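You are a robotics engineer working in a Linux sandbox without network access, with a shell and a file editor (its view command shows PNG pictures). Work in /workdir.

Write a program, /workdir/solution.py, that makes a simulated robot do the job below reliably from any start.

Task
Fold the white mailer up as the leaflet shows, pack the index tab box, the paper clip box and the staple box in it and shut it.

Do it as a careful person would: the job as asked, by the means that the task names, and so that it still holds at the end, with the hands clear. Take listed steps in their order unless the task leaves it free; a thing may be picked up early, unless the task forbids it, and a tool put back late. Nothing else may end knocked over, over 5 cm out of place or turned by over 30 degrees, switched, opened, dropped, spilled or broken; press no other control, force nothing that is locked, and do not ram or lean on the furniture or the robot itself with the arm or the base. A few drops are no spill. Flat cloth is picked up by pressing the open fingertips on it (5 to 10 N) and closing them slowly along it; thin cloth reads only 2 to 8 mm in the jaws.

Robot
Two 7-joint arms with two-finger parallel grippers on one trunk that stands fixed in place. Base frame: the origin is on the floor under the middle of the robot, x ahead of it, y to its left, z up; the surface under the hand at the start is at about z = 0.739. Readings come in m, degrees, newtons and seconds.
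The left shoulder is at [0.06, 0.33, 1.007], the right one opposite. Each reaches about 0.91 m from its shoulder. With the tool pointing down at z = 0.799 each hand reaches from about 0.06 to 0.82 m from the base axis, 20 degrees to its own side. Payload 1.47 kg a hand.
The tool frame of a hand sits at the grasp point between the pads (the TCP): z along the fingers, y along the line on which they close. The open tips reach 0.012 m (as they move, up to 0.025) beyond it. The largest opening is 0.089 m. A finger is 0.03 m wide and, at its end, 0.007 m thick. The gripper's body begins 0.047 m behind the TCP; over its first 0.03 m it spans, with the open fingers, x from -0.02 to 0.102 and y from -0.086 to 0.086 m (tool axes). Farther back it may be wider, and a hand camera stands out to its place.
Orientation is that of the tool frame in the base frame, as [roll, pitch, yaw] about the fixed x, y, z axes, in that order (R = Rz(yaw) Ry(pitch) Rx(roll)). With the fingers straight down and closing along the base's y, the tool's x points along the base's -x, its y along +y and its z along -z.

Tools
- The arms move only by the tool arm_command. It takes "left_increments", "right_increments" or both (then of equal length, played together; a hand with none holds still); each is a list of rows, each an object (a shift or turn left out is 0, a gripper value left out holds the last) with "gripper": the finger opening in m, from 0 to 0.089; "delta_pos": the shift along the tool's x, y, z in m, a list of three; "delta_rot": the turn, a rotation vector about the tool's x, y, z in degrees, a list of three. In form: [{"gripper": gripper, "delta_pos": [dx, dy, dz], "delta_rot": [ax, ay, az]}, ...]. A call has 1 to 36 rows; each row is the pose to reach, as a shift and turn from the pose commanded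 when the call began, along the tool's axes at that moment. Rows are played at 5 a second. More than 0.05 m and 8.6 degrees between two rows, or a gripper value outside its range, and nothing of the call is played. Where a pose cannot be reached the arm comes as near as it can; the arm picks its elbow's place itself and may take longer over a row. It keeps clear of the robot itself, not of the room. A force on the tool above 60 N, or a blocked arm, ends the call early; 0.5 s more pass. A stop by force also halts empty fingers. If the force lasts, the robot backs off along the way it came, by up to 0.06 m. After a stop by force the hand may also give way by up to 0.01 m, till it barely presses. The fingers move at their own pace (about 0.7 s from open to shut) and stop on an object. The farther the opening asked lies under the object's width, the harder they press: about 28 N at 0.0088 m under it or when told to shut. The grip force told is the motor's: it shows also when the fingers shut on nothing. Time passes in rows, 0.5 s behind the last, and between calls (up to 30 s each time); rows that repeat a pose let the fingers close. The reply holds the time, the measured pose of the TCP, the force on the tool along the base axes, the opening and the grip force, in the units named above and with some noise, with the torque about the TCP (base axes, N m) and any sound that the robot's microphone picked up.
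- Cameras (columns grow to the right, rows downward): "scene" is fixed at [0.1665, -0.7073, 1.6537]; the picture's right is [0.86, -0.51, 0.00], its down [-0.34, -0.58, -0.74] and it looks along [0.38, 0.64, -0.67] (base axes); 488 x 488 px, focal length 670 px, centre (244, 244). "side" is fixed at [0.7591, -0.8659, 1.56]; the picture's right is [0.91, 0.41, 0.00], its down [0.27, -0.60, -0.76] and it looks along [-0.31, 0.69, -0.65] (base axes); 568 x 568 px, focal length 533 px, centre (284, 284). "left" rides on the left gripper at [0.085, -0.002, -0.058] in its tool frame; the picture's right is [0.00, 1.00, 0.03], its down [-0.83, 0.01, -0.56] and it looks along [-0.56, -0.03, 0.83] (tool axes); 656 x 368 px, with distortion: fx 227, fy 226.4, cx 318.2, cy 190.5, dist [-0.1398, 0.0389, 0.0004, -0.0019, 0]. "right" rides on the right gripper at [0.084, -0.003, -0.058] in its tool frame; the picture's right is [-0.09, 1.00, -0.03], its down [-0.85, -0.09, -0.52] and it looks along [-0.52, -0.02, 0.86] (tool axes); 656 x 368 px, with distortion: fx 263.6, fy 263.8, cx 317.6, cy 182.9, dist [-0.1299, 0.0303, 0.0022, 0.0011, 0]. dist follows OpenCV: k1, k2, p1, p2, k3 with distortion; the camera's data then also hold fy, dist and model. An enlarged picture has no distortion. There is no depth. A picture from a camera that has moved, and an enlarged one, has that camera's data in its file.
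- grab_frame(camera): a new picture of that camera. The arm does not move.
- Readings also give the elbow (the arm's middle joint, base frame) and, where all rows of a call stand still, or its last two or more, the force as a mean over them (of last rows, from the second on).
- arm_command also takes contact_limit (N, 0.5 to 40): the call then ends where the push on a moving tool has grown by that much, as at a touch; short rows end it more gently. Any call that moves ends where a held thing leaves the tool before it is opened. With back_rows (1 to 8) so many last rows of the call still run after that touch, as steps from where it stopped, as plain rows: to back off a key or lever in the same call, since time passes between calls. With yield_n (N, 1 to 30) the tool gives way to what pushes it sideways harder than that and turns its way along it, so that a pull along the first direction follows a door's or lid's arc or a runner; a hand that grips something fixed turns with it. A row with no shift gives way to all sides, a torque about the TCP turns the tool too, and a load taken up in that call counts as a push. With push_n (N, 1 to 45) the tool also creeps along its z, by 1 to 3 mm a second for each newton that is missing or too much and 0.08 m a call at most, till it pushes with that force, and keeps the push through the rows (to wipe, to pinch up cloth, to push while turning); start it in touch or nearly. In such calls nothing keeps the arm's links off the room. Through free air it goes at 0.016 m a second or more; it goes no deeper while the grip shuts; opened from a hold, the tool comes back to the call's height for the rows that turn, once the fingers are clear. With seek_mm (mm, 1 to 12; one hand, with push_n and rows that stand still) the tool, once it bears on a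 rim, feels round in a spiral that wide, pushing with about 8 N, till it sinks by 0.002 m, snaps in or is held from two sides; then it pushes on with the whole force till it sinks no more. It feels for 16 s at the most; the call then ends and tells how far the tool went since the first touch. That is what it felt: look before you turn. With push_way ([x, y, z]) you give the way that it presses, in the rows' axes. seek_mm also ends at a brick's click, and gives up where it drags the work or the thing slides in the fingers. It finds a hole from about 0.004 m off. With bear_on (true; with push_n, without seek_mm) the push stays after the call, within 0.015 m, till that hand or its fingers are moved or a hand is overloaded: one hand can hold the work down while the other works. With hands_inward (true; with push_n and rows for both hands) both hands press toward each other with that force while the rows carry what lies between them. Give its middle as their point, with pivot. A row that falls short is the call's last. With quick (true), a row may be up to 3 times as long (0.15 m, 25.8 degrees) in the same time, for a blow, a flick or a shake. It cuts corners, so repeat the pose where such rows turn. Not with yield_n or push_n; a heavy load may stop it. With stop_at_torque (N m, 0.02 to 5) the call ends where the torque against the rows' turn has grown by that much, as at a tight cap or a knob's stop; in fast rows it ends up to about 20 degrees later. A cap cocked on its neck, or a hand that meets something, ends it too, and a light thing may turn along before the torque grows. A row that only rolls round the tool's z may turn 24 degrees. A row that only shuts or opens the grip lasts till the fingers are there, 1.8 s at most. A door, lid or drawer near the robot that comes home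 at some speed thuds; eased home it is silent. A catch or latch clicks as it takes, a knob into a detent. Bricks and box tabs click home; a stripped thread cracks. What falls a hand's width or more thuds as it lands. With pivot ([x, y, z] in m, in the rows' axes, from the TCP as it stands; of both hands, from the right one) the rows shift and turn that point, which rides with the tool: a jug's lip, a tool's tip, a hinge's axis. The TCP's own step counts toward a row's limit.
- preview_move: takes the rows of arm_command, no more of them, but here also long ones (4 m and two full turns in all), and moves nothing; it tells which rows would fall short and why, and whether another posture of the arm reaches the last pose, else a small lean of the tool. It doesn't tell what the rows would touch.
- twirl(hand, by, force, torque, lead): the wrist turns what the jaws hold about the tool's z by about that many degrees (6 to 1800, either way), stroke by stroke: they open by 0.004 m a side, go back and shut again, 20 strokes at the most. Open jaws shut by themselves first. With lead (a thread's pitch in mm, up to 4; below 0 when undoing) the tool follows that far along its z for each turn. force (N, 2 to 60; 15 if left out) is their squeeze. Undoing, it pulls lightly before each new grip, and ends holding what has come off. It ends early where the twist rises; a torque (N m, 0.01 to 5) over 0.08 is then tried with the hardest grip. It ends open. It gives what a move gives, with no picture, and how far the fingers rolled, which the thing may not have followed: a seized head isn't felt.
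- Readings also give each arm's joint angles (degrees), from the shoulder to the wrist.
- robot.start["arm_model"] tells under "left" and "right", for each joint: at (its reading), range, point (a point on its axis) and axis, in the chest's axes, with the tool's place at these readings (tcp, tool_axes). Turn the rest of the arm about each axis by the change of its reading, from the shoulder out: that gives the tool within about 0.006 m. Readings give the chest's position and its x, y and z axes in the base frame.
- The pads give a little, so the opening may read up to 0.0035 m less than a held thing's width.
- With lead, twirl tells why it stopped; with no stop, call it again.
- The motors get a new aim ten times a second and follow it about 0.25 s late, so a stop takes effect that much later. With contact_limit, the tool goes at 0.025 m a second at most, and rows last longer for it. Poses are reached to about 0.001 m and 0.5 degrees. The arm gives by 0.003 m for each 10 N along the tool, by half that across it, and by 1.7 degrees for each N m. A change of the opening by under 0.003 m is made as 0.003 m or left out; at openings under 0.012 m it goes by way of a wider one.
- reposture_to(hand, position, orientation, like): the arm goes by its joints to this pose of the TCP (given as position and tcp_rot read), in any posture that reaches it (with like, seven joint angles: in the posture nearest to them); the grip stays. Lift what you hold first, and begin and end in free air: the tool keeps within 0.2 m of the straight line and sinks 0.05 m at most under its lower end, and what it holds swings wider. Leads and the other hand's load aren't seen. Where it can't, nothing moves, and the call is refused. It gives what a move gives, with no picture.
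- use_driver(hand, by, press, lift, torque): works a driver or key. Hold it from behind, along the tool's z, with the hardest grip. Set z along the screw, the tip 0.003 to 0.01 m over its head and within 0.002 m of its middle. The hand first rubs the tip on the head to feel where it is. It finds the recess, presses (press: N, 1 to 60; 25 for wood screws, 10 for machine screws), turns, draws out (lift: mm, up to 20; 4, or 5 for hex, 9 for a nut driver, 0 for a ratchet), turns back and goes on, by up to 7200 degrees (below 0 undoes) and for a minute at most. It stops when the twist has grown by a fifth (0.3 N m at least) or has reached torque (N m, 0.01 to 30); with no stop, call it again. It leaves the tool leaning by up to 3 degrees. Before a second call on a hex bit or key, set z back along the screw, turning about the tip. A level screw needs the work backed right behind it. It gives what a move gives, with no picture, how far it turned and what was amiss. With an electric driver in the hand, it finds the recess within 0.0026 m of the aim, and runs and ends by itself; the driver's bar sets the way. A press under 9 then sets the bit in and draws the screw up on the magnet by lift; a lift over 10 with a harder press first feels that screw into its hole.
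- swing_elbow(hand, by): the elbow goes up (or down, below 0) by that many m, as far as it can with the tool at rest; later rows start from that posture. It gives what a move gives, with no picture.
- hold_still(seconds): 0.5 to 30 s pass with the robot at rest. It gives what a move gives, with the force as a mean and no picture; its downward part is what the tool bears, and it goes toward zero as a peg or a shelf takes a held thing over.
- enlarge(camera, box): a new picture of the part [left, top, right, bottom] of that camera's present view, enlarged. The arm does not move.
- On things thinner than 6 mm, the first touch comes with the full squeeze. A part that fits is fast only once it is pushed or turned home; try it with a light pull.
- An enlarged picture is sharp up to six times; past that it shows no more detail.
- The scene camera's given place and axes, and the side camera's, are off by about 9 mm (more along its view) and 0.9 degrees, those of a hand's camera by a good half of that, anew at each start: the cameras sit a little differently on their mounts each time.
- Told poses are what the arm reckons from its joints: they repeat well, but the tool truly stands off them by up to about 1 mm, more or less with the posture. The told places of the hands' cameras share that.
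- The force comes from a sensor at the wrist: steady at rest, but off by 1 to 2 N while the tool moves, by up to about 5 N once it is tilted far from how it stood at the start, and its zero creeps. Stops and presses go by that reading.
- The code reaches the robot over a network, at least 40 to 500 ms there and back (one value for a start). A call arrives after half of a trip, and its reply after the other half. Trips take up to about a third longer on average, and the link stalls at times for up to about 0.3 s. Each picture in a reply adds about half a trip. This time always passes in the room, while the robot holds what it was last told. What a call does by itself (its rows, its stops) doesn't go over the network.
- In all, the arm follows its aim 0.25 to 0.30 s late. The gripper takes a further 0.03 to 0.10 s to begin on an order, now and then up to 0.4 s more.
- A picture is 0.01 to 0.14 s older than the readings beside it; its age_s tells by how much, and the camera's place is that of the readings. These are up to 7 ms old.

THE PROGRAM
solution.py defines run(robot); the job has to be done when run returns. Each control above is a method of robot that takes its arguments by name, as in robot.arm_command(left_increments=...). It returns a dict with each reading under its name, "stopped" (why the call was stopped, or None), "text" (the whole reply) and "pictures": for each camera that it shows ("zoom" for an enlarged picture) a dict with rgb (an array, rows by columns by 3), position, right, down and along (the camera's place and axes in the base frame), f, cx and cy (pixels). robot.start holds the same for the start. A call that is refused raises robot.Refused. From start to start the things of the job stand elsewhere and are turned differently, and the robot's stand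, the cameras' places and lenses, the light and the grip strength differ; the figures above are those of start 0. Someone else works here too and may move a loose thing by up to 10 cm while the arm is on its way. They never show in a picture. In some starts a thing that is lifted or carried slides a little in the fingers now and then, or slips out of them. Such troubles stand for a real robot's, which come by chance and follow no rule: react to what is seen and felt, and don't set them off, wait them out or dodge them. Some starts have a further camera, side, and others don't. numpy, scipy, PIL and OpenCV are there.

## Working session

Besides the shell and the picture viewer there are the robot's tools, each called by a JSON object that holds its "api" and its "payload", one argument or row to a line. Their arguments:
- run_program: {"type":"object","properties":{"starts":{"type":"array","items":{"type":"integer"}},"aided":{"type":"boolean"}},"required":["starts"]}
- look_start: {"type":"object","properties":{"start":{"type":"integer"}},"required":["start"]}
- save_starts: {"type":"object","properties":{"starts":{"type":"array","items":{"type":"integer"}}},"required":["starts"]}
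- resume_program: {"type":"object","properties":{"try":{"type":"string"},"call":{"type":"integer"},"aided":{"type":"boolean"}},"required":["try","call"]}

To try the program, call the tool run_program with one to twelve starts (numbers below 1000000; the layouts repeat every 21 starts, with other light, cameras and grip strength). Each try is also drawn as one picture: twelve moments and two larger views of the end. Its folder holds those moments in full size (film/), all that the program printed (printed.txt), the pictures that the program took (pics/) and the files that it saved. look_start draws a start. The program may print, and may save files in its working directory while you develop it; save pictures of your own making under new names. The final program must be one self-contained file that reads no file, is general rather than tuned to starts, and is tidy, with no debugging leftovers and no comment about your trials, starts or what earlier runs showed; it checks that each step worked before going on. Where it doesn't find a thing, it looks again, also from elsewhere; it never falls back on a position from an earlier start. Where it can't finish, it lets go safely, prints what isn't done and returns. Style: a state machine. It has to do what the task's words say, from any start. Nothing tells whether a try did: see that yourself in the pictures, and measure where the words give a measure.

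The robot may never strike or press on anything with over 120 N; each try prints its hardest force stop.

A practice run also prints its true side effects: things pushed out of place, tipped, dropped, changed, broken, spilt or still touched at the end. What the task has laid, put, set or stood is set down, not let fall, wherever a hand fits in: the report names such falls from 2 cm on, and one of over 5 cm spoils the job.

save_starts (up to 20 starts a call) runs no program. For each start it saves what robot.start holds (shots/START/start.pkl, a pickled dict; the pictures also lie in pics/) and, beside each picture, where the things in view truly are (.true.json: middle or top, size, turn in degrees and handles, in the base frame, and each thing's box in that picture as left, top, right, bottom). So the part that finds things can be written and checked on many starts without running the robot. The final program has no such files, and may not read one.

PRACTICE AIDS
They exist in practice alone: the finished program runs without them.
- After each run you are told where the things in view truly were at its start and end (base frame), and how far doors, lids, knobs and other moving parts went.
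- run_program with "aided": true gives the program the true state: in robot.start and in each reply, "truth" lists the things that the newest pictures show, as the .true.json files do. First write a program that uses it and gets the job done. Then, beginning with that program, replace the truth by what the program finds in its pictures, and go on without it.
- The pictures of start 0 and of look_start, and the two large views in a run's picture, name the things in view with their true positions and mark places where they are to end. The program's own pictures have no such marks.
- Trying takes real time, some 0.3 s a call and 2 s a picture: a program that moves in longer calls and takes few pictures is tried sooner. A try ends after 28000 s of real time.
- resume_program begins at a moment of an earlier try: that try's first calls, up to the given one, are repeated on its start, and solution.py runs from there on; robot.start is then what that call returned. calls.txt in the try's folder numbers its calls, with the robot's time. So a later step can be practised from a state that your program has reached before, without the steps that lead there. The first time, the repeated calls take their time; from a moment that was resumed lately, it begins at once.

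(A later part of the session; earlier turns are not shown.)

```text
truly, at the end (base frame, m): white mailer middle [0.439, -0.002, 0.739], turned 90.0 degrees; index tab box middle [0.435, -0.002, 0.748], turned 180.0 degrees; white mailer inside top [0.435, -0.002, 0.74], turned 90.0 degrees; paper clip box middle [0.431, -0.002, 0.765], turned -1.0 degrees; staple box middle [0.431, -0.002, 0.781], turned 179.0 degrees; white mailer left wall top middle [0.438, -0.093, 0.804], turned to 93.7 degrees (shut 90.0, open 0.0); white mailer right wall top middle [0.439, 0.088, 0.804], turned to 92.9 degrees (shut 90.0, open 0.0); white mailer left front ear middle [0.468, -0.093, 0.77], turned to 89.5 degrees (shut 90.0, open 0.0); white mailer right front ear middle [0.47, 0.087, 0.77], turned to 89.5 degrees (shut 90.0, open 0.0); white mailer left outer wall middle [0.438, -0.096, 0.772], turned to 89.6 degrees (shut 90.0, open 0.0); white mailer right outer wall middle [0.439, 0.091, 0.772], turned to 89.6 degrees (shut 90.0, open 0.0); white mailer left inner wall middle [0.438, -0.089, 0.772], turned to 85.7 degrees (shut 90.0, open 0.0); white mailer left lid wing middle [0.437, -0.085, 0.778], turned to 89.0 degrees (shut 90.0, open 0.0); white mailer right inner wall middle [0.439, 0.084, 0.772], turned to 86.5 degrees (shut 90.0, open 0.0); white mailer right lid wing middle [0.438, 0.08, 0.778], turned to 89.1 degrees (shut 90.0, open 0.0); white mailer left back ear middle [0.408, -0.092, 0.77], turned to 89.5 degrees (shut 90.0, open 0.0)
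truly, parts that move: white mailer lid turns from 90 (shut) to 0 (open) degrees: -0 at the start, -8.7 to 91.4 on the way, 91.4 at the end; white mailer tuck flap turns from 90 (shut) to 0 (open) degrees: -0 at the start, -2.1 to 112 on the way, 88.2 at the end; white mailer left inner wall turns from 90 (shut) to 0 (open) degrees: 0 at the start, 0 to 107.6 on the way, 85.7 at the end; white mailer right lid wing turns from 90 (shut) to 0 (open) degrees: 0 at the start, 0 to 97.3 on the way, 89.1 at the end; white mailer left lid wing turns from 90 (shut) to 0 (open) degrees: 0 at the start, -1.6 to 97 on the way, 89 at the end; white mailer back wall turns from 90 (shut) to 0 (open) degrees: -0 at the start, -0 to 144.5 on the way, 91.2 at the end; white mailer left wall top turns from 90 (shut) to 0 (open) degrees: 0 at the start, 0 to 99.2 on the way, 93.7 at the end; white mailer right back ear turns from 90 (shut) to 0 (open) degrees: 0 at the start, -18.7 to 172 on the way, 89.5 at the end
Could not lock the first side: the mailer is not seen as it should be.
The mailer is folded, packed and shut.

start 348: the program ran to its end; ended at 1227 s after 842 calls; force stops 0; side effects: none; picture: runs/133_start348/film.png
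truly, at the start (base frame, m): white mailer middle [0.513, 0.039, 0.737], turned -90.0 degrees; index tab box middle [0.878, -0.277, 0.743], turned -166.0 degrees; white mailer inside top [0.517, 0.039, 0.739], turned -90.0 degrees; paper clip box middle [0.651, -0.209, 0.744], turned 108.0 degrees; staple box middle [0.388, 0.296, 0.744], turned -135.0 degrees; white mailer right inner wall middle [0.513, -0.158, 0.737], turned to 0.0 degrees (shut 90.0, open 0.0); white mailer right wall top middle [0.513, -0.123, 0.737], turned to 0.0 degrees (shut 90.0, open 0.0); white mailer left front ear middle [0.428, 0.153, 0.737], turned to -0.0 degrees (shut 90.0, open 0.0); white mailer right back ear middle [0.598, -0.075, 0.737], turned to 0.0 degrees (shut 90.0, open 0.0); white mailer left outer wall middle [0.513, 0.165, 0.737], turned to -0.0 degrees (shut 90.0, open 0.0); white mailer right outer wall middle [0.513, -0.087, 0.737], turned to -0.0 degrees (shut 90.0, open 0.0); white mailer left wall top middle [0.513, 0.201, 0.737], turned to 0.0 degrees (shut 90.0, open 0.0); white mailer front wall middle [0.427, 0.039, 0.737], turned to 0.0 degrees (shut 90.0, open 0.0); white mailer right lid wing middle [0.684, -0.067, 0.737], turned to 0.0 degrees (shut 90.0, open 0.0); white mailer left inner wall middle [0.513, 0.236, 0.737], turned to 0.0 degrees (shut 90.0, open 0.0); white mailer left back ear middle [0.598, 0.152, 0.737], turned to 0.0 degrees (shut 90.0, open 0.0)
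truly, at the end (base frame, m): white mailer middle [0.439, -0.001, 0.737], turned 89.0 degrees; index tab box middle [0.435, -0.001, 0.746], turned 179.0 degrees; white mailer inside top [0.435, -0.001, 0.739], turned 89.0 degrees; paper clip box middle [0.431, -0.002, 0.762], turned -1.0 degrees; staple box middle [0.434, -0.002, 0.779], turned 179.0 degrees; white mailer left wall top middle [0.438, -0.091, 0.802], turned to 94.3 degrees (shut 90.0, open 0.0); white mailer right wall top middle [0.44, 0.089, 0.802], turned to 92.3 degrees (shut 90.0, open 0.0); white mailer left front ear middle [0.469, -0.091, 0.769], turned to 89.5 degrees (shut 90.0, open 0.0); white mailer right front ear middle [0.47, 0.089, 0.769], turned to 89.5 degrees (shut 90.0, open 0.0); white mailer left outer wall middle [0.438, -0.094, 0.77], turned to 89.6 degrees (shut 90.0, open 0.0); white mailer right outer wall middle [0.44, 0.093, 0.77], turned to 89.6 degrees (shut 90.0, open 0.0); white mailer left inner wall middle [0.438, -0.088, 0.77], turned to 85.7 degrees (shut 90.0, open 0.0); white mailer left lid wing middle [0.437, -0.084, 0.776], turned to 88.4 degrees (shut 90.0, open 0.0); white mailer right inner wall middle [0.44, 0.085, 0.77], turned to 87.1 degrees (shut 90.0, open 0.0); white mailer right lid wing middle [0.438, 0.081, 0.776], turned to 89.1 degrees (shut 90.0, open 0.0); white mailer left back ear middle [0.409, -0.091, 0.768], turned to 89.5 degrees (shut 90.0, open 0.0)
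truly, parts that move: white mailer right inner wall turns from 90 (shut) to 0 (open) degrees: 0 at the start, 0 to 109.5 on the way, 87.1 at the end; white mailer right wall top turns from 90 (shut) to 0 (open) degrees: 0 at the start, -0.1 to 98.6 on the way, 92.3 at the end; white mailer left front ear turns from 90 (shut) to 0 (open) degrees: -0 at the start, -18 to 172 on the way, 89.5 at the end; white mailer right back ear turns from 90 (shut) to 0 (open) degrees: 0 at the start, -22.5 to 172 on the way, 89.5 at the end; white mailer left outer wall turns from 90 (shut) to 0 (open) degrees: -0 at the start, -0.1 to 90.5 on the way, 89.6 at the end; white mailer right outer wall turns from 90 (shut) to 0 (open) degrees: -0 at the start, -0.1 to 90.5 on the way, 89.6 at the end; white mailer left wall top turns from 90 (shut) to 0 (open) degrees: 0 at the start, -0.1 to 98.8 on the way, 94.3 at the end; white mailer front wall turns from 90 (shut) to 0 (open) degrees: 0 at the start, -0.1 to 144.5 on the way, 89.2 at the end
Could not place the blank: the blank did not come to the work place.
Could not lock the first side: the panel ('rim', 1) stands at 130 degrees.
The mailer is folded, packed and shut.

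start 349: the program ran to its end; ended at 824 s after 570 calls; force stops 0; side effects: none; picture: runs/133_start349/film.png
truly, at the start (base frame, m): white mailer middle [0.62, -0.024, 0.74], turned 144.0 degrees; index tab box middle [0.562, 0.354, 0.746], turned -103.0 degrees; white mailer inside top [0.618, -0.028, 0.742], turned 144.0 degrees; paper clip box middle [0.707, -0.211, 0.747], turned -171.0 degrees; staple box middle [0.611, -0.335, 0.747], turned -94.0 degrees; white mailer tuck flap middle [0.473, -0.23, 0.74], turned to -0.0 degrees (shut 90.0, open 0.0); white mailer right inner wall middle [0.46, 0.09, 0.74], turned to 0.0 degrees (shut 90.0, open 0.0); white mailer right wall top middle [0.489, 0.07, 0.74], turned to 0.0 degrees (shut 90.0, open 0.0); white mailer left lid wing middle [0.607, -0.225, 0.74], turned to 0.0 degrees (shut 90.0, open 0.0); white mailer right outer wall middle [0.518, 0.049, 0.74], turned to -0.0 degrees (shut 90.0, open 0.0); white mailer lid middle [0.52, -0.164, 0.74], turned to -0.0 degrees (shut 90.0, open 0.0); white mailer right front ear middle [0.577, 0.111, 0.74], turned to -0.0 degrees (shut 90.0, open 0.0); white mailer right back ear middle [0.478, -0.027, 0.74], turned to 0.0 degrees (shut 90.0, open 0.0); white mailer left back ear middle [0.663, -0.16, 0.74], turned to 0.0 degrees (shut 90.0, open 0.0); white mailer right lid wing middle [0.434, -0.102, 0.74], turned to 0.0 degrees (shut 90.0, open 0.0); white mailer back wall middle [0.57, -0.095, 0.74], turned to -0.0 degrees (shut 90.0, open 0.0)
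truly, at the end (base frame, m): white mailer middle [0.432, -0.002, 0.74], turned 89.0 degrees; index tab box middle [0.43, -0.002, 0.749], turned 179.0 degrees; white mailer inside top [0.428, -0.002, 0.742], turned 89.0 degrees; paper clip box middle [0.426, -0.003, 0.765], turned 179.0 degrees; staple box middle [0.427, -0.002, 0.782], turned 179.0 degrees; white mailer left wall top middle [0.431, -0.093, 0.805], turned to 94.7 degrees (shut 90.0, open 0.0); white mailer right wall top middle [0.433, 0.088, 0.805], turned to 92.3 degrees (shut 90.0, open 0.0); white mailer left front ear middle [0.462, -0.093, 0.772], turned to 89.5 degrees (shut 90.0, open 0.0); white mailer right front ear middle [0.463, 0.087, 0.772], turned to 89.5 degrees (shut 90.0, open 0.0); white mailer left outer wall middle [0.431, -0.096, 0.773], turned to 89.6 degrees (shut 90.0, open 0.0); white mailer right outer wall middle [0.433, 0.091, 0.773], turned to 89.6 degrees (shut 90.0, open 0.0); white mailer left inner wall middle [0.431, -0.089, 0.773], turned to 85.7 degrees (shut 90.0, open 0.0); white mailer left lid wing middle [0.43, -0.085, 0.779], turned to 88.0 degrees (shut 90.0, open 0.0); white mailer right inner wall middle [0.433, 0.084, 0.773], turned to 87.1 degrees (shut 90.0, open 0.0); white mailer right lid wing middle [0.432, 0.08, 0.779], turned to 89.1 degrees (shut 90.0, open 0.0); white mailer left back ear middle [0.402, -0.092, 0.771], turned to 89.5 degrees (shut 90.0, open 0.0)
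truly, parts that move: white mailer tuck flap turns from 90 (shut) to 0 (open) degrees: -0 at the start, -1.6 to 110.7 on the way, 88.2 at the end; white mailer right inner wall turns from 90 (shut) to 0 (open) degrees: 0 at the start, 0 to 109.7 on the way, 87.1 at the end; white mailer right wall top turns from 90 (shut) to 0 (open) degrees: 0 at the start, 0 to 97.9 on the way, 92.3 at the end; white mailer left lid wing turns from 90 (shut) to 0 (open) degrees: 0 at the start, 0 to 97.8 on the way, 88 at the end; white mailer right outer wall turns from 90 (shut) to 0 (open) degrees: -0 at the start, -0.1 to 90.4 on the way, 89.6 at the end; white mailer lid turns from 90 (shut) to 0 (open) degrees: -0 at the start, -9.2 to 91.4 on the way, 91.4 at the end; white mailer right front ear turns from 90 (shut) to 0 (open) degrees: -0 at the start, -18.1 to 172 on the way, 89.5 at the end; white mailer right back ear turns from 90 (shut) to 0 (open) degrees: 0 at the start, -20.2 to 155.1 on the way, 89.5 at the end
The mailer is folded, packed and shut.

start 350: the program ran to its end; ended at 904 s after 625 calls; force stops 0; side effects: none; picture: runs/133_start350/film.png
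truly, at the start (base frame, m): white mailer middle [0.558, 0.147, 0.746], turned 135.0 degrees; index tab box middle [0.694, -0.142, 0.752], turned -158.0 degrees; white mailer inside top [0.555, 0.144, 0.748], turned 135.0 degrees; paper clip box middle [0.811, -0.004, 0.754], turned 24.0 degrees; staple box middle [0.713, 0.35, 0.753], turned -49.0 degrees; white mailer left lid wing middle [0.512, -0.049, 0.746], turned to 0.0 degrees (shut 90.0, open 0.0); white mailer left back ear middle [0.579, 0.006, 0.746], turned to 0.0 degrees (shut 90.0, open 0.0); white mailer lid middle [0.437, 0.025, 0.746], turned to -0.0 degrees (shut 90.0, open 0.0); white mailer left wall top middle [0.673, 0.033, 0.746], turned to 0.0 degrees (shut 90.0, open 0.0); white mailer left inner wall middle [0.698, 0.008, 0.746], turned to 0.0 degrees (shut 90.0, open 0.0); white mailer left outer wall middle [0.647, 0.058, 0.746], turned to -0.0 degrees (shut 90.0, open 0.0); white mailer back wall middle [0.497, 0.085, 0.746], turned to -0.0 degrees (shut 90.0, open 0.0); white mailer tuck flap middle [0.38, -0.033, 0.746], turned to -0.0 degrees (shut 90.0, open 0.0); white mailer right inner wall middle [0.418, 0.286, 0.746], turned to 0.0 degrees (shut 90.0, open 0.0); white mailer right wall top middle [0.443, 0.261, 0.746], turned to 0.0 degrees (shut 90.0, open 0.0); white mailer left front ear middle [0.698, 0.127, 0.746], turned to -0.0 degrees (shut 90.0, open 0.0)
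truly, at the end (base frame, m): white mailer middle [0.43, -0.002, 0.746], turned 89.0 degrees; index tab box middle [0.426, -0.002, 0.755], turned 179.0 degrees; white mailer inside top [0.426, -0.002, 0.748], turned 89.0 degrees; paper clip box middle [0.426, -0.002, 0.772], turned -1.0 degrees; staple box middle [0.426, -0.002, 0.789], turned 179.0 degrees; white mailer left wall top middle [0.429, -0.092, 0.811], turned to 94.4 degrees (shut 90.0, open 0.0); white mailer right wall top middle [0.431, 0.088, 0.811], turned to 92.6 degrees (shut 90.0, open 0.0); white mailer left front ear middle [0.459, -0.092, 0.778], turned to 89.5 degrees (shut 90.0, open 0.0); white mailer right front ear middle [0.461, 0.088, 0.778], turned to 89.5 degrees (shut 90.0, open 0.0); white mailer left outer wall middle [0.429, -0.095, 0.779], turned to 89.6 degrees (shut 90.0, open 0.0); white mailer right outer wall middle [0.431, 0.092, 0.779], turned to 89.6 degrees (shut 90.0, open 0.0); white mailer left inner wall middle [0.429, -0.089, 0.779], turned to 85.8 degrees (shut 90.0, open 0.0); white mailer left lid wing middle [0.427, -0.085, 0.785], turned to 88.2 degrees (shut 90.0, open 0.0); white mailer right inner wall middle [0.431, 0.085, 0.779], turned to 86.7 degrees (shut 90.0, open 0.0); white mailer right lid wing middle [0.43, 0.081, 0.785], turned to 89.1 degrees (shut 90.0, open 0.0); white mailer left back ear middle [0.399, -0.092, 0.777], turned to 89.5 degrees (shut 90.0, open 0.0)
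truly, parts that move: white mailer left lid wing turns from 90 (shut) to 0 (open) degrees: 0 at the start, 0 to 97.1 on the way, 88.2 at the end; white mailer left back ear turns from 90 (shut) to 0 (open) degrees: 0 at the start, -19.8 to 170.2 on the way, 89.5 at the end; white mailer lid turns from 90 (shut) to 0 (open) degrees: -0 at the start, -8.5 to 91.4 on the way, 91.4 at the end; white mailer left wall top turns from 90 (shut) to 0 (open) degrees: 0 at the start, 0 to 99.1 on the way, 94.4 at the end; white mailer left inner wall turns from 90 (shut) to 0 (open) degrees: 0 at the start, 0 to 107.5 on the way, 85.8 at the end; white mailer left outer wall turns from 90 (shut) to 0 (open) degrees: -0 at the start, -0.1 to 90.5 on the way, 89.6 at the end; white mailer back wall turns from 90 (shut) to 0 (open) degrees: -0 at the start, -0 to 144.9 on the way, 91.2 at the end; white mailer tuck flap turns from 90 (shut) to 0 (open) degrees: -0 at the start, -1.7 to 110 on the way, 88.2 at the end
The mailer is folded, packed and shut.

start 351: the program ran to its end; ended at 974 s after 631 calls; force stops 0; side effects: none; picture: runs/133_start351/film.png
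truly, at the start (base frame, m): white mailer middle [0.524, 0.028, 0.734], turned -107.0 degrees; index tab box middle [0.409, 0.287, 0.74], turned -8.0 degrees; white mailer inside top [0.528, 0.027, 0.735], turned -107.0 degrees; paper clip box middle [0.665, -0.225, 0.74], turned -91.0 degrees; staple box middle [0.515, -0.324, 0.741], turned 157.0 degrees; white mailer right inner wall middle [0.465, -0.16, 0.734], turned to 0.0 degrees (shut 90.0, open 0.0); white mailer right wall top middle [0.476, -0.127, 0.734], turned to 0.0 degrees (shut 90.0, open 0.0); white mailer right outer wall middle [0.487, -0.092, 0.734], turned to -0.0 degrees (shut 90.0, open 0.0); white mailer right front ear middle [0.409, -0.055, 0.734], turned to -0.0 degrees (shut 90.0, open 0.0); white mailer left front ear middle [0.477, 0.162, 0.734], turned to -0.0 degrees (shut 90.0, open 0.0); white mailer front wall middle [0.442, 0.054, 0.734], turned to 0.0 degrees (shut 90.0, open 0.0); white mailer right back ear middle [0.572, -0.106, 0.734], turned to 0.0 degrees (shut 90.0, open 0.0); white mailer left outer wall middle [0.562, 0.148, 0.734], turned to -0.0 degrees (shut 90.0, open 0.0); white mailer left wall top middle [0.573, 0.182, 0.734], turned to 0.0 degrees (shut 90.0, open 0.0); white mailer left inner wall middle [0.584, 0.216, 0.734], turned to 0.0 degrees (shut 90.0, open 0.0); white mailer left back ear middle [0.64, 0.111, 0.734], turned to 0.0 degrees (shut 90.0, open 0.0)
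truly, at the end (base frame, m): white mailer middle [0.443, 0.0, 0.734], turned 90.0 degrees; index tab box middle [0.436, 0.0, 0.743], turned 0.0 degrees; white mailer inside top [0.439, 0.0, 0.735], turned 90.0 degrees; paper clip box middle [0.435, 0.001, 0.759], turned 180.0 degrees; staple box middle [0.438, 0.0, 0.776], turned -180.0 degrees; white mailer left wall top middle [0.443, -0.09, 0.798], turned to 94.8 degrees (shut 90.0, open 0.0); white mailer right wall top middle [0.442, 0.09, 0.799], turned to 92.0 degrees (shut 90.0, open 0.0); white mailer left front ear middle [0.474, -0.09, 0.765], turned to 89.5 degrees (shut 90.0, open 0.0); white mailer right front ear middle [0.473, 0.09, 0.765], turned to 89.5 degrees (shut 90.0, open 0.0); white mailer left outer wall middle [0.443, -0.094, 0.766], turned to 89.6 degrees (shut 90.0, open 0.0); white mailer right outer wall middle [0.442, 0.093, 0.766], turned to 89.6 degrees (shut 90.0, open 0.0); white mailer left inner wall middle [0.443, -0.087, 0.766], turned to 85.6 degrees (shut 90.0, open 0.0); white mailer left lid wing middle [0.442, -0.083, 0.772], turned to 88.0 degrees (shut 90.0, open 0.0); white mailer right inner wall middle [0.442, 0.086, 0.766], turned to 87.4 degrees (shut 90.0, open 0.0); white mailer right lid wing middle [0.441, 0.082, 0.772], turned to 89.1 degrees (shut 90.0, open 0.0); white mailer left back ear middle [0.414, -0.09, 0.764], turned to 89.5 degrees (shut 90.0, open 0.0)
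truly, parts that move: white mailer right inner wall turns from 90 (shut) to 0 (open) degrees: 0 at the start, 0 to 109.6 on the way, 87.4 at the end; white mailer right wall top turns from 90 (shut) to 0 (open) degrees: 0 at the start, -0.1 to 98.2 on the way, 92 at the end; white mailer right outer wall turns from 90 (shut) to 0 (open) degrees: -0 at the start, -0.1 to 90.6 on the way, 89.6 at the end; white mailer right front ear turns from 90 (shut) to 0 (open) degrees: -0 at the start, -21.4 to 172 on the way, 89.5 at the end; white mailer left front ear turns from 90 (shut) to 0 (open) degrees: -0 at the start, -21.4 to 172 on the way, 89.5 at the end; white mailer front wall turns from 90 (shut) to 0 (open) degrees: 0 at the start, 0 to 145.8 on the way, 89.2 at the end; white mailer right back ear turns from 90 (shut) to 0 (open) degrees: 0 at the start, -21.1 to 172 on the way, 89.5 at the end; white mailer left outer wall turns from 90 (shut) to 0 (open) degrees: -0 at the start, -0.7 to 90.5 on the way, 89.6 at the end
The mailer is folded, packed and shut.

start 352: the program ran to its end; ended at 987 s after 662 calls; force stops 0; side effects: none; picture: runs/133_start352/film.png
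truly, at the start (base frame, m): white mailer middle [0.547, 0.064, 0.747], turned 75.0 degrees; index tab box middle [0.861, -0.062, 0.754], turned -39.0 degrees; white mailer inside top [0.543, 0.065, 0.749], turned 75.0 degrees; paper clip box middle [0.587, 0.354, 0.754], turned 56.0 degrees; staple box middle [0.793, -0.363, 0.754], turned -168.0 degrees; white mailer left inner wall middle [0.495, -0.126, 0.747], turned to 0.0 degrees (shut 90.0, open 0.0); white mailer left wall top middle [0.504, -0.092, 0.747], turned to 0.0 degrees (shut 90.0, open 0.0); white mailer left outer wall middle [0.514, -0.058, 0.747], turned to -0.0 degrees (shut 90.0, open 0.0); white mailer left back ear middle [0.435, -0.023, 0.747], turned to 0.0 degrees (shut 90.0, open 0.0); white mailer lid middle [0.381, 0.109, 0.747], turned to -0.0 degrees (shut 90.0, open 0.0); white mailer tuck flap middle [0.303, 0.131, 0.747], turned to -0.0 degrees (shut 90.0, open 0.0); white mailer right lid wing middle [0.409, 0.211, 0.747], turned to 0.0 degrees (shut 90.0, open 0.0); white mailer back wall middle [0.463, 0.087, 0.747], turned to -0.0 degrees (shut 90.0, open 0.0); white mailer left lid wing middle [0.353, 0.007, 0.747], turned to 0.0 degrees (shut 90.0, open 0.0); white mailer left front ear middle [0.599, -0.068, 0.747], turned to -0.0 degrees (shut 90.0, open 0.0); white mailer right back ear middle [0.495, 0.196, 0.747], turned to 0.0 degrees (shut 90.0, open 0.0)
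truly, at the end (base frame, m): white mailer middle [0.437, -0.003, 0.747], turned 88.0 degrees; index tab box middle [0.433, -0.002, 0.757], turned -2.0 degrees; white mailer inside top [0.433, -0.003, 0.749], turned 88.0 degrees; paper clip box middle [0.431, -0.004, 0.774], turned -2.0 degrees; staple box middle [0.43, -0.002, 0.791], turned 178.0 degrees; white mailer left wall top middle [0.434, -0.093, 0.812], turned to 93.9 degrees (shut 90.0, open 0.0); white mailer right wall top middle [0.439, 0.087, 0.812], turned to 92.9 degrees (shut 90.0, open 0.0); white mailer left front ear middle [0.465, -0.094, 0.779], turned to 89.5 degrees (shut 90.0, open 0.0); white mailer right front ear middle [0.47, 0.086, 0.779], turned to 89.5 degrees (shut 90.0, open 0.0); white mailer left outer wall middle [0.434, -0.096, 0.78], turned to 89.6 degrees (shut 90.0, open 0.0); white mailer right outer wall middle [0.439, 0.091, 0.78], turned to 89.6 degrees (shut 90.0, open 0.0); white mailer left inner wall middle [0.434, -0.089, 0.78], turned to 85.7 degrees (shut 90.0, open 0.0); white mailer left lid wing middle [0.433, -0.085, 0.786], turned to 88.8 degrees (shut 90.0, open 0.0); white mailer right inner wall middle [0.439, 0.084, 0.78], turned to 86.4 degrees (shut 90.0, open 0.0); white mailer right lid wing middle [0.438, 0.08, 0.786], turned to 89.1 degrees (shut 90.0, open 0.0); white mailer left back ear middle [0.405, -0.092, 0.778], turned to 89.5 degrees (shut 90.0, open 0.0)
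truly, parts that move: white mailer left inner wall turns from 90 (shut) to 0 (open) degrees: 0 at the start, 0 to 108 on the way, 85.7 at the end; white mailer left wall top turns from 90 (shut) to 0 (open) degrees: 0 at the start, 0 to 99.2 on the way, 93.9 at the end; white mailer left outer wall turns from 90 (shut) to 0 (open) degrees: -0 at the start, -0.1 to 90.5 on the way, 89.6 at the end; white mailer left back ear turns from 90 (shut) to 0 (open) degrees: 0 at the start, -21.6 to 169.8 on the way, 89.5 at the end; white mailer lid turns from 90 (shut) to 0 (open) degrees: -0 at the start, -8.5 to 91.4 on the way, 91.4 at the end; white mailer tuck flap turns from 90 (shut) to 0 (open) degrees: -0 at the start, -1.6 to 112.7 on the way, 88.2 at the end; white mailer right lid wing turns from 90 (shut) to 0 (open) degrees: 0 at the start, 0 to 96.6 on the way, 89.1 at the end; white mailer back wall turns from 90 (shut) to 0 (open) degrees: -0 at the start, -0 to 145.5 on the way, 91.2 at the end
The mailer is folded, packed and shut.

start 353: the program ran to its end; ended at 1021 s after 715 calls; force stops 0; side effects: none; picture: runs/133_start353/film.png
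truly, at the start (base frame, m): white mailer middle [0.504, -0.1, 0.74], turned 166.0 degrees; index tab box middle [0.686, -0.351, 0.747], turned -90.0 degrees; white mailer inside top [0.503, -0.104, 0.741], turned 166.0 degrees; paper clip box middle [0.576, 0.343, 0.747], turned -55.0 degrees; staple box middle [0.801, -0.145, 0.746], turned 131.0 degrees; white mailer lid middle [0.464, -0.267, 0.74], turned to -0.0 degrees (shut 90.0, open 0.0); white mailer right lid wing middle [0.361, -0.242, 0.74], turned to 0.0 degrees (shut 90.0, open 0.0); white mailer tuck flap middle [0.445, -0.346, 0.74], turned to -0.0 degrees (shut 90.0, open 0.0); white mailer right front ear middle [0.414, 0.009, 0.74], turned to -0.0 degrees (shut 90.0, open 0.0); white mailer back wall middle [0.484, -0.185, 0.74], turned to -0.0 degrees (shut 90.0, open 0.0); white mailer right back ear middle [0.374, -0.156, 0.74], turned to 0.0 degrees (shut 90.0, open 0.0); white mailer front wall middle [0.525, -0.017, 0.74], turned to 0.0 degrees (shut 90.0, open 0.0); white mailer left lid wing middle [0.567, -0.292, 0.74], turned to 0.0 degrees (shut 90.0, open 0.0); white mailer right outer wall middle [0.382, -0.071, 0.74], turned to -0.0 degrees (shut 90.0, open 0.0); white mailer left back ear middle [0.595, -0.21, 0.74], turned to 0.0 degrees (shut 90.0, open 0.0); white mailer right wall top middle [0.347, -0.062, 0.74], turned to 0.0 degrees (shut 90.0, open 0.0)
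truly, at the end (base frame, m): white mailer middle [0.439, -0.001, 0.74], turned 90.0 degrees; index tab box middle [0.435, -0.002, 0.75], turned 0.0 degrees; white mailer inside top [0.435, -0.001, 0.741], turned 90.0 degrees; paper clip box middle [0.432, -0.001, 0.767], turned 0.0 degrees; staple box middle [0.433, -0.003, 0.783], turned 0.0 degrees; white mailer left wall top middle [0.439, -0.091, 0.805], turned to 94.5 degrees (shut 90.0, open 0.0); white mailer right wall top middle [0.44, 0.089, 0.805], turned to 92.4 degrees (shut 90.0, open 0.0); white mailer left front ear middle [0.47, -0.091, 0.771], turned to 89.5 degrees (shut 90.0, open 0.0); white mailer right front ear middle [0.47, 0.089, 0.771], turned to 89.5 degrees (shut 90.0, open 0.0); white mailer left outer wall middle [0.439, -0.095, 0.773], turned to 89.6 degrees (shut 90.0, open 0.0); white mailer right outer wall middle [0.44, 0.092, 0.773], turned to 89.6 degrees (shut 90.0, open 0.0); white mailer left inner wall middle [0.439, -0.088, 0.772], turned to 85.7 degrees (shut 90.0, open 0.0); white mailer left lid wing middle [0.438, -0.084, 0.779], turned to 88.2 degrees (shut 90.0, open 0.0); white mailer right inner wall middle [0.44, 0.085, 0.773], turned to 87.0 degrees (shut 90.0, open 0.0); white mailer right lid wing middle [0.438, 0.081, 0.779], turned to 89.1 degrees (shut 90.0, open 0.0); white mailer left back ear middle [0.41, -0.091, 0.771], turned to 89.5 degrees (shut 90.0, open 0.0)
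truly, parts that move: white mailer lid turns from 90 (shut) to 0 (open) degrees: -0 at the start, -8.1 to 91.4 on the way, 91.4 at the end; white mailer right lid wing turns from 90 (shut) to 0 (open) degrees: 0 at the start, 0 to 97.3 on the way, 89.1 at the end; white mailer tuck flap turns from 90 (shut) to 0 (open) degrees: -0 at the start, -1.7 to 111.2 on the way, 88.2 at the end; white mailer right front ear turns from 90 (shut) to 0 (open) degrees: -0 at the start, -19.1 to 172 on the way, 89.5 at the end; white mailer back wall turns from 90 (shut) to 0 (open) degrees: -0 at the start, -0 to 145.2 on the way, 91.2 at the end; white mailer right back ear turns from 90 (shut) to 0 (open) degrees: 0 at the start, -20.7 to 172 on the way, 89.5 at the end; white mailer front wall turns from 90 (shut) to 0 (open) degrees: 0 at the start, 0 to 145 on the way, 89.2 at the end; white mailer left lid wing turns from 90 (shut) to 0 (open) degrees: 0 at the start, 0 to 97.2 on the way, 88.2 at the end
Could not pack the staple box: the box has slipped out of the fingers.
The mailer is folded, packed and shut.

start 354: the program ran to its end; ended at 1124 s after 600 calls; force stops 0; side effects: none; picture: runs/133_start354/film.png
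truly, at the start (base frame, m): white mailer middle [0.523, 0.182, 0.747], turned -171.0 degrees; index tab box middle [0.872, 0.098, 0.753], turned -167.0 degrees; white mailer inside top [0.524, 0.178, 0.749], turned -171.0 degrees; paper clip box middle [0.6, 0.485, 0.753], turned 138.0 degrees; staple box middle [0.596, -0.186, 0.754], turned 119.0 degrees; white mailer right front ear middle [0.398, 0.249, 0.747], turned to -0.0 degrees (shut 90.0, open 0.0); white mailer front wall middle [0.51, 0.267, 0.747], turned to 0.0 degrees (shut 90.0, open 0.0); white mailer right lid wing middle [0.444, -0.004, 0.747], turned to 0.0 degrees (shut 90.0, open 0.0); white mailer tuck flap middle [0.561, -0.068, 0.747], turned to -0.0 degrees (shut 90.0, open 0.0); white mailer right outer wall middle [0.399, 0.163, 0.747], turned to -0.0 degrees (shut 90.0, open 0.0); white mailer right wall top middle [0.363, 0.158, 0.747], turned to 0.0 degrees (shut 90.0, open 0.0); white mailer lid middle [0.549, 0.012, 0.747], turned to -0.0 degrees (shut 90.0, open 0.0); white mailer right inner wall middle [0.328, 0.152, 0.747], turned to 0.0 degrees (shut 90.0, open 0.0); white mailer right back ear middle [0.423, 0.081, 0.747], turned to 0.0 degrees (shut 90.0, open 0.0); white mailer left front ear middle [0.623, 0.283, 0.747], turned to -0.0 degrees (shut 90.0, open 0.0); white mailer back wall middle [0.536, 0.096, 0.747], turned to -0.0 degrees (shut 90.0, open 0.0)
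truly, at the end (base frame, m): white mailer middle [0.44, -0.003, 0.747], turned 89.0 degrees; index tab box middle [0.434, -0.003, 0.756], turned 179.0 degrees; white mailer inside top [0.436, -0.003, 0.749], turned 89.0 degrees; paper clip box middle [0.432, -0.003, 0.772], turned 179.0 degrees; staple box middle [0.434, -0.002, 0.788], turned 179.0 degrees; white mailer left wall top middle [0.439, -0.093, 0.812], turned to 93.7 degrees (shut 90.0, open 0.0); white mailer right wall top middle [0.441, 0.087, 0.812], turned to 92.9 degrees (shut 90.0, open 0.0); white mailer left front ear middle [0.469, -0.093, 0.779], turned to 89.5 degrees (shut 90.0, open 0.0); white mailer right front ear middle [0.471, 0.087, 0.779], turned to 89.5 degrees (shut 90.0, open 0.0); white mailer left outer wall middle [0.439, -0.096, 0.78], turned to 89.6 degrees (shut 90.0, open 0.0); white mailer right outer wall middle [0.441, 0.091, 0.78], turned to 89.6 degrees (shut 90.0, open 0.0); white mailer left inner wall middle [0.439, -0.089, 0.78], turned to 85.6 degrees (shut 90.0, open 0.0); white mailer left lid wing middle [0.437, -0.085, 0.786], turned to 89.0 degrees (shut 90.0, open 0.0); white mailer right inner wall middle [0.441, 0.084, 0.78], turned to 86.5 degrees (shut 90.0, open 0.0); white mailer right lid wing middle [0.439, 0.08, 0.786], turned to 89.1 degrees (shut 90.0, open 0.0); white mailer left back ear middle [0.409, -0.093, 0.778], turned to 89.5 degrees (shut 90.0, open 0.0)
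truly, parts that move: white mailer right front ear turns from 90 (shut) to 0 (open) degrees: -0 at the start, -17.9 to 172 on the way, 89.5 at the end; white mailer front wall turns from 90 (shut) to 0 (open) degrees: 0 at the start, 0 to 144.5 on the way, 89.2 at the end; white mailer right lid wing turns from 90 (shut) to 0 (open) degrees: 0 at the start, -0.1 to 96.7 on the way, 89.1 at the end; white mailer tuck flap turns from 90 (shut) to 0 (open) degrees: -0 at the start, -1.7 to 111.4 on the way, 88.2 at the end; white mailer right outer wall turns from 90 (shut) to 0 (open) degrees: -0 at the start, -0.2 to 90.4 on the way, 89.6 at the end; white mailer right wall top turns from 90 (shut) to 0 (open) degrees: 0 at the start, 0 to 98.7 on the way, 92.9 at the end; white mailer lid turns from 90 (shut) to 0 (open) degrees: -0 at the start, -9.4 to 91.4 on the way, 91.4 at the end; white mailer right inner wall turns from 90 (shut) to 0 (open) degrees: 0 at the start, 0 to 107.6 on the way, 86.5 at the end
The mailer is folded, packed and shut.

start 355: the program ran to its end; ended at 1082 s after 613 calls; force stops 0; side effects: none; picture: runs/133_start355/film.png
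truly, at the start (base frame, m): white mailer middle [0.518, -0.089, 0.75], turned -105.0 degrees; index tab box middle [0.602, -0.426, 0.757], turned -107.0 degrees; white mailer inside top [0.522, -0.09, 0.752], turned -105.0 degrees; paper clip box middle [0.849, -0.23, 0.757], turned 19.0 degrees; staple box middle [0.559, 0.209, 0.757], turned 7.0 degrees; white mailer left front ear middle [0.466, 0.043, 0.75], turned to -0.0 degrees (shut 90.0, open 0.0); white mailer left wall top middle [0.56, 0.067, 0.75], turned to 0.0 degrees (shut 90.0, open 0.0); white mailer left inner wall middle [0.57, 0.101, 0.75], turned to 0.0 degrees (shut 90.0, open 0.0); white mailer right inner wall middle [0.466, -0.279, 0.75], turned to 0.0 degrees (shut 90.0, open 0.0); white mailer left outer wall middle [0.551, 0.033, 0.75], turned to -0.0 degrees (shut 90.0, open 0.0); white mailer right wall top middle [0.475, -0.245, 0.75], turned to 0.0 degrees (shut 90.0, open 0.0); white mailer right outer wall middle [0.485, -0.21, 0.75], turned to -0.0 degrees (shut 90.0, open 0.0); white mailer right front ear middle [0.406, -0.176, 0.75], turned to -0.0 degrees (shut 90.0, open 0.0); white mailer front wall middle [0.435, -0.066, 0.75], turned to 0.0 degrees (shut 90.0, open 0.0); white mailer right back ear middle [0.57, -0.221, 0.75], turned to 0.0 degrees (shut 90.0, open 0.0); white mailer left back ear middle [0.63, -0.001, 0.75], turned to 0.0 degrees (shut 90.0, open 0.0)
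truly, at the end (base frame, m): white mailer middle [0.434, -0.001, 0.75], turned 89.0 degrees; index tab box middle [0.431, -0.001, 0.76], turned 180.0 degrees; white mailer inside top [0.43, -0.001, 0.752], turned 89.0 degrees; paper clip box middle [0.427, -0.001, 0.777], turned -1.0 degrees; staple box middle [0.429, -0.002, 0.793], turned -1.0 degrees; white mailer left wall top middle [0.433, -0.091, 0.815], turned to 94.0 degrees (shut 90.0, open 0.0); white mailer right wall top middle [0.435, 0.089, 0.815], turned to 92.8 degrees (shut 90.0, open 0.0); white mailer left front ear middle [0.464, -0.091, 0.782], turned to 89.5 degrees (shut 90.0, open 0.0); white mailer right front ear middle [0.465, 0.089, 0.782], turned to 89.5 degrees (shut 90.0, open 0.0); white mailer left outer wall middle [0.433, -0.094, 0.783], turned to 89.6 degrees (shut 90.0, open 0.0); white mailer right outer wall middle [0.435, 0.093, 0.783], turned to 89.6 degrees (shut 90.0, open 0.0); white mailer left inner wall middle [0.433, -0.087, 0.783], turned to 85.6 degrees (shut 90.0, open 0.0); white mailer left lid wing middle [0.432, -0.083, 0.789], turned to 88.8 degrees (shut 90.0, open 0.0); white mailer right inner wall middle [0.435, 0.086, 0.783], turned to 86.6 degrees (shut 90.0, open 0.0); white mailer right lid wing middle [0.433, 0.082, 0.789], turned to 89.1 degrees (shut 90.0, open 0.0); white mailer left back ear middle [0.404, -0.091, 0.781], turned to 89.5 degrees (shut 90.0, open 0.0)
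truly, parts that move: white mailer left front ear turns from 90 (shut) to 0 (open) degrees: -0 at the start, -17.1 to 172 on the way, 89.5 at the end; white mailer left wall top turns from 90 (shut) to 0 (open) degrees: 0 at the start, 0 to 99.3 on the way, 94 at the end; white mailer left inner wall turns from 90 (shut) to 0 (open) degrees: 0 at the start, 0 to 106.7 on the way, 85.6 at the end; white mailer right inner wall turns from 90 (shut) to 0 (open) degrees: 0 at the start, 0 to 110.2 on the way, 86.6 at the end; white mailer left outer wall turns from 90 (shut) to 0 (open) degrees: -0 at the start, -0.1 to 90.5 on the way, 89.6 at the end; white mailer right wall top turns from 90 (shut) to 0 (open) degrees: 0 at the start, 0 to 98.8 on the way, 92.8 at the end; white mailer right outer wall turns from 90 (shut) to 0 (open) degrees: -0 at the start, -0.1 to 90.5 on the way, 89.6 at the end; white mailer right front ear turns from 90 (shut) to 0 (open) degrees: -0 at the start, -17.1 to 172 on the way, 89.5 at the end
The mailer is folded, packed and shut.

start 356: the program ran to its end; ended at 879 s after 580 calls; force stops 0; side effects: none; picture: runs/133_start356/film.png
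truly, at the start (base frame, m): white mailer middle [0.521, -0.136, 0.736], turned -18.0 degrees; index tab box middle [0.574, 0.359, 0.743], turned -19.0 degrees; white mailer inside top [0.522, -0.133, 0.737], turned -18.0 degrees; paper clip box middle [0.725, -0.318, 0.743], turned 169.0 degrees; staple box middle [0.437, -0.296, 0.742], turned -51.0 degrees; white mailer left lid wing middle [0.473, 0.059, 0.736], turned to 0.0 degrees (shut 90.0, open 0.0); white mailer left back ear middle [0.439, -0.02, 0.736], turned to 0.0 degrees (shut 90.0, open 0.0); white mailer tuck flap middle [0.598, 0.104, 0.736], turned to -0.0 degrees (shut 90.0, open 0.0); white mailer lid middle [0.573, 0.027, 0.736], turned to -0.0 degrees (shut 90.0, open 0.0); white mailer front wall middle [0.494, -0.218, 0.736], turned to 0.0 degrees (shut 90.0, open 0.0); white mailer left front ear middle [0.386, -0.182, 0.736], turned to -0.0 degrees (shut 90.0, open 0.0); white mailer back wall middle [0.547, -0.054, 0.736], turned to -0.0 degrees (shut 90.0, open 0.0); white mailer left wall top middle [0.367, -0.087, 0.736], turned to 0.0 degrees (shut 90.0, open 0.0); white mailer left outer wall middle [0.401, -0.098, 0.736], turned to -0.0 degrees (shut 90.0, open 0.0); white mailer left inner wall middle [0.333, -0.076, 0.736], turned to 0.0 degrees (shut 90.0, open 0.0); white mailer right front ear middle [0.603, -0.252, 0.736], turned to -0.0 degrees (shut 90.0, open 0.0)
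truly, at the end (base frame, m): white mailer middle [0.435, -0.002, 0.736], turned 89.0 degrees; index tab box middle [0.43, -0.002, 0.746], turned -1.0 degrees; white mailer inside top [0.431, -0.002, 0.737], turned 89.0 degrees; paper clip box middle [0.429, -0.002, 0.763], turned 179.0 degrees; staple box middle [0.43, -0.002, 0.779], turned -2.0 degrees; white mailer left wall top middle [0.433, -0.092, 0.801], turned to 94.7 degrees (shut 90.0, open 0.0); white mailer right wall top middle [0.436, 0.088, 0.801], turned to 93.1 degrees (shut 90.0, open 0.0); white mailer left front ear middle [0.464, -0.093, 0.767], turned to 89.5 degrees (shut 90.0, open 0.0); white mailer left outer wall middle [0.433, -0.096, 0.769], turned to 89.6 degrees (shut 90.0, open 0.0); white mailer right outer wall middle [0.436, 0.092, 0.769], turned to 89.6 degrees (shut 90.0, open 0.0); white mailer left inner wall middle [0.433, -0.089, 0.768], turned to 85.6 degrees (shut 90.0, open 0.0); white mailer left lid wing middle [0.432, -0.085, 0.775], turned to 88.0 degrees (shut 90.0, open 0.0); white mailer right inner wall middle [0.436, 0.084, 0.769], turned to 86.3 degrees (shut 90.0, open 0.0); white mailer right lid wing middle [0.435, 0.08, 0.775], turned to 89.1 degrees (shut 90.0, open 0.0); white mailer left back ear middle [0.404, -0.092, 0.767], turned to 89.5 degrees (shut 90.0, open 0.0); white mailer right back ear middle [0.406, 0.089, 0.767], turned to 89.5 degrees (shut 90.0, open 0.0)
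truly, parts that move: white mailer left lid wing turns from 90 (shut) to 0 (open) degrees: 0 at the start, 0 to 98.3 on the way, 88 at the end; white mailer left back ear turns from 90 (shut) to 0 (open) degrees: 0 at the start, -20.3 to 169.1 on the way, 89.5 at the end; white mailer tuck flap turns from 90 (shut) to 0 (open) degrees: -0 at the start, -1.7 to 109.8 on the way, 88.2 at the end; white mailer lid turns from 90 (shut) to 0 (open) degrees: -0 at the start, -9.8 to 91.4 on the way, 91.4 at the end; white mailer front wall turns from 90 (shut) to 0 (open) degrees: 0 at the start, 0 to 145.5 on the way, 89.2 at the end; white mailer left front ear turns from 90 (shut) to 0 (open) degrees: -0 at the start, -20.5 to 172 on the way, 89.5 at the end; white mailer back wall turns from 90 (shut) to 0 (open) degrees: -0 at the start, -0 to 145.1 on the way, 91.2 at the end; white mailer left wall top turns from 90 (shut) to 0 (open) degrees: 0 at the start, 0 to 99.3 on the way, 94.7 at the end
The mailer is folded, packed and shut.
```

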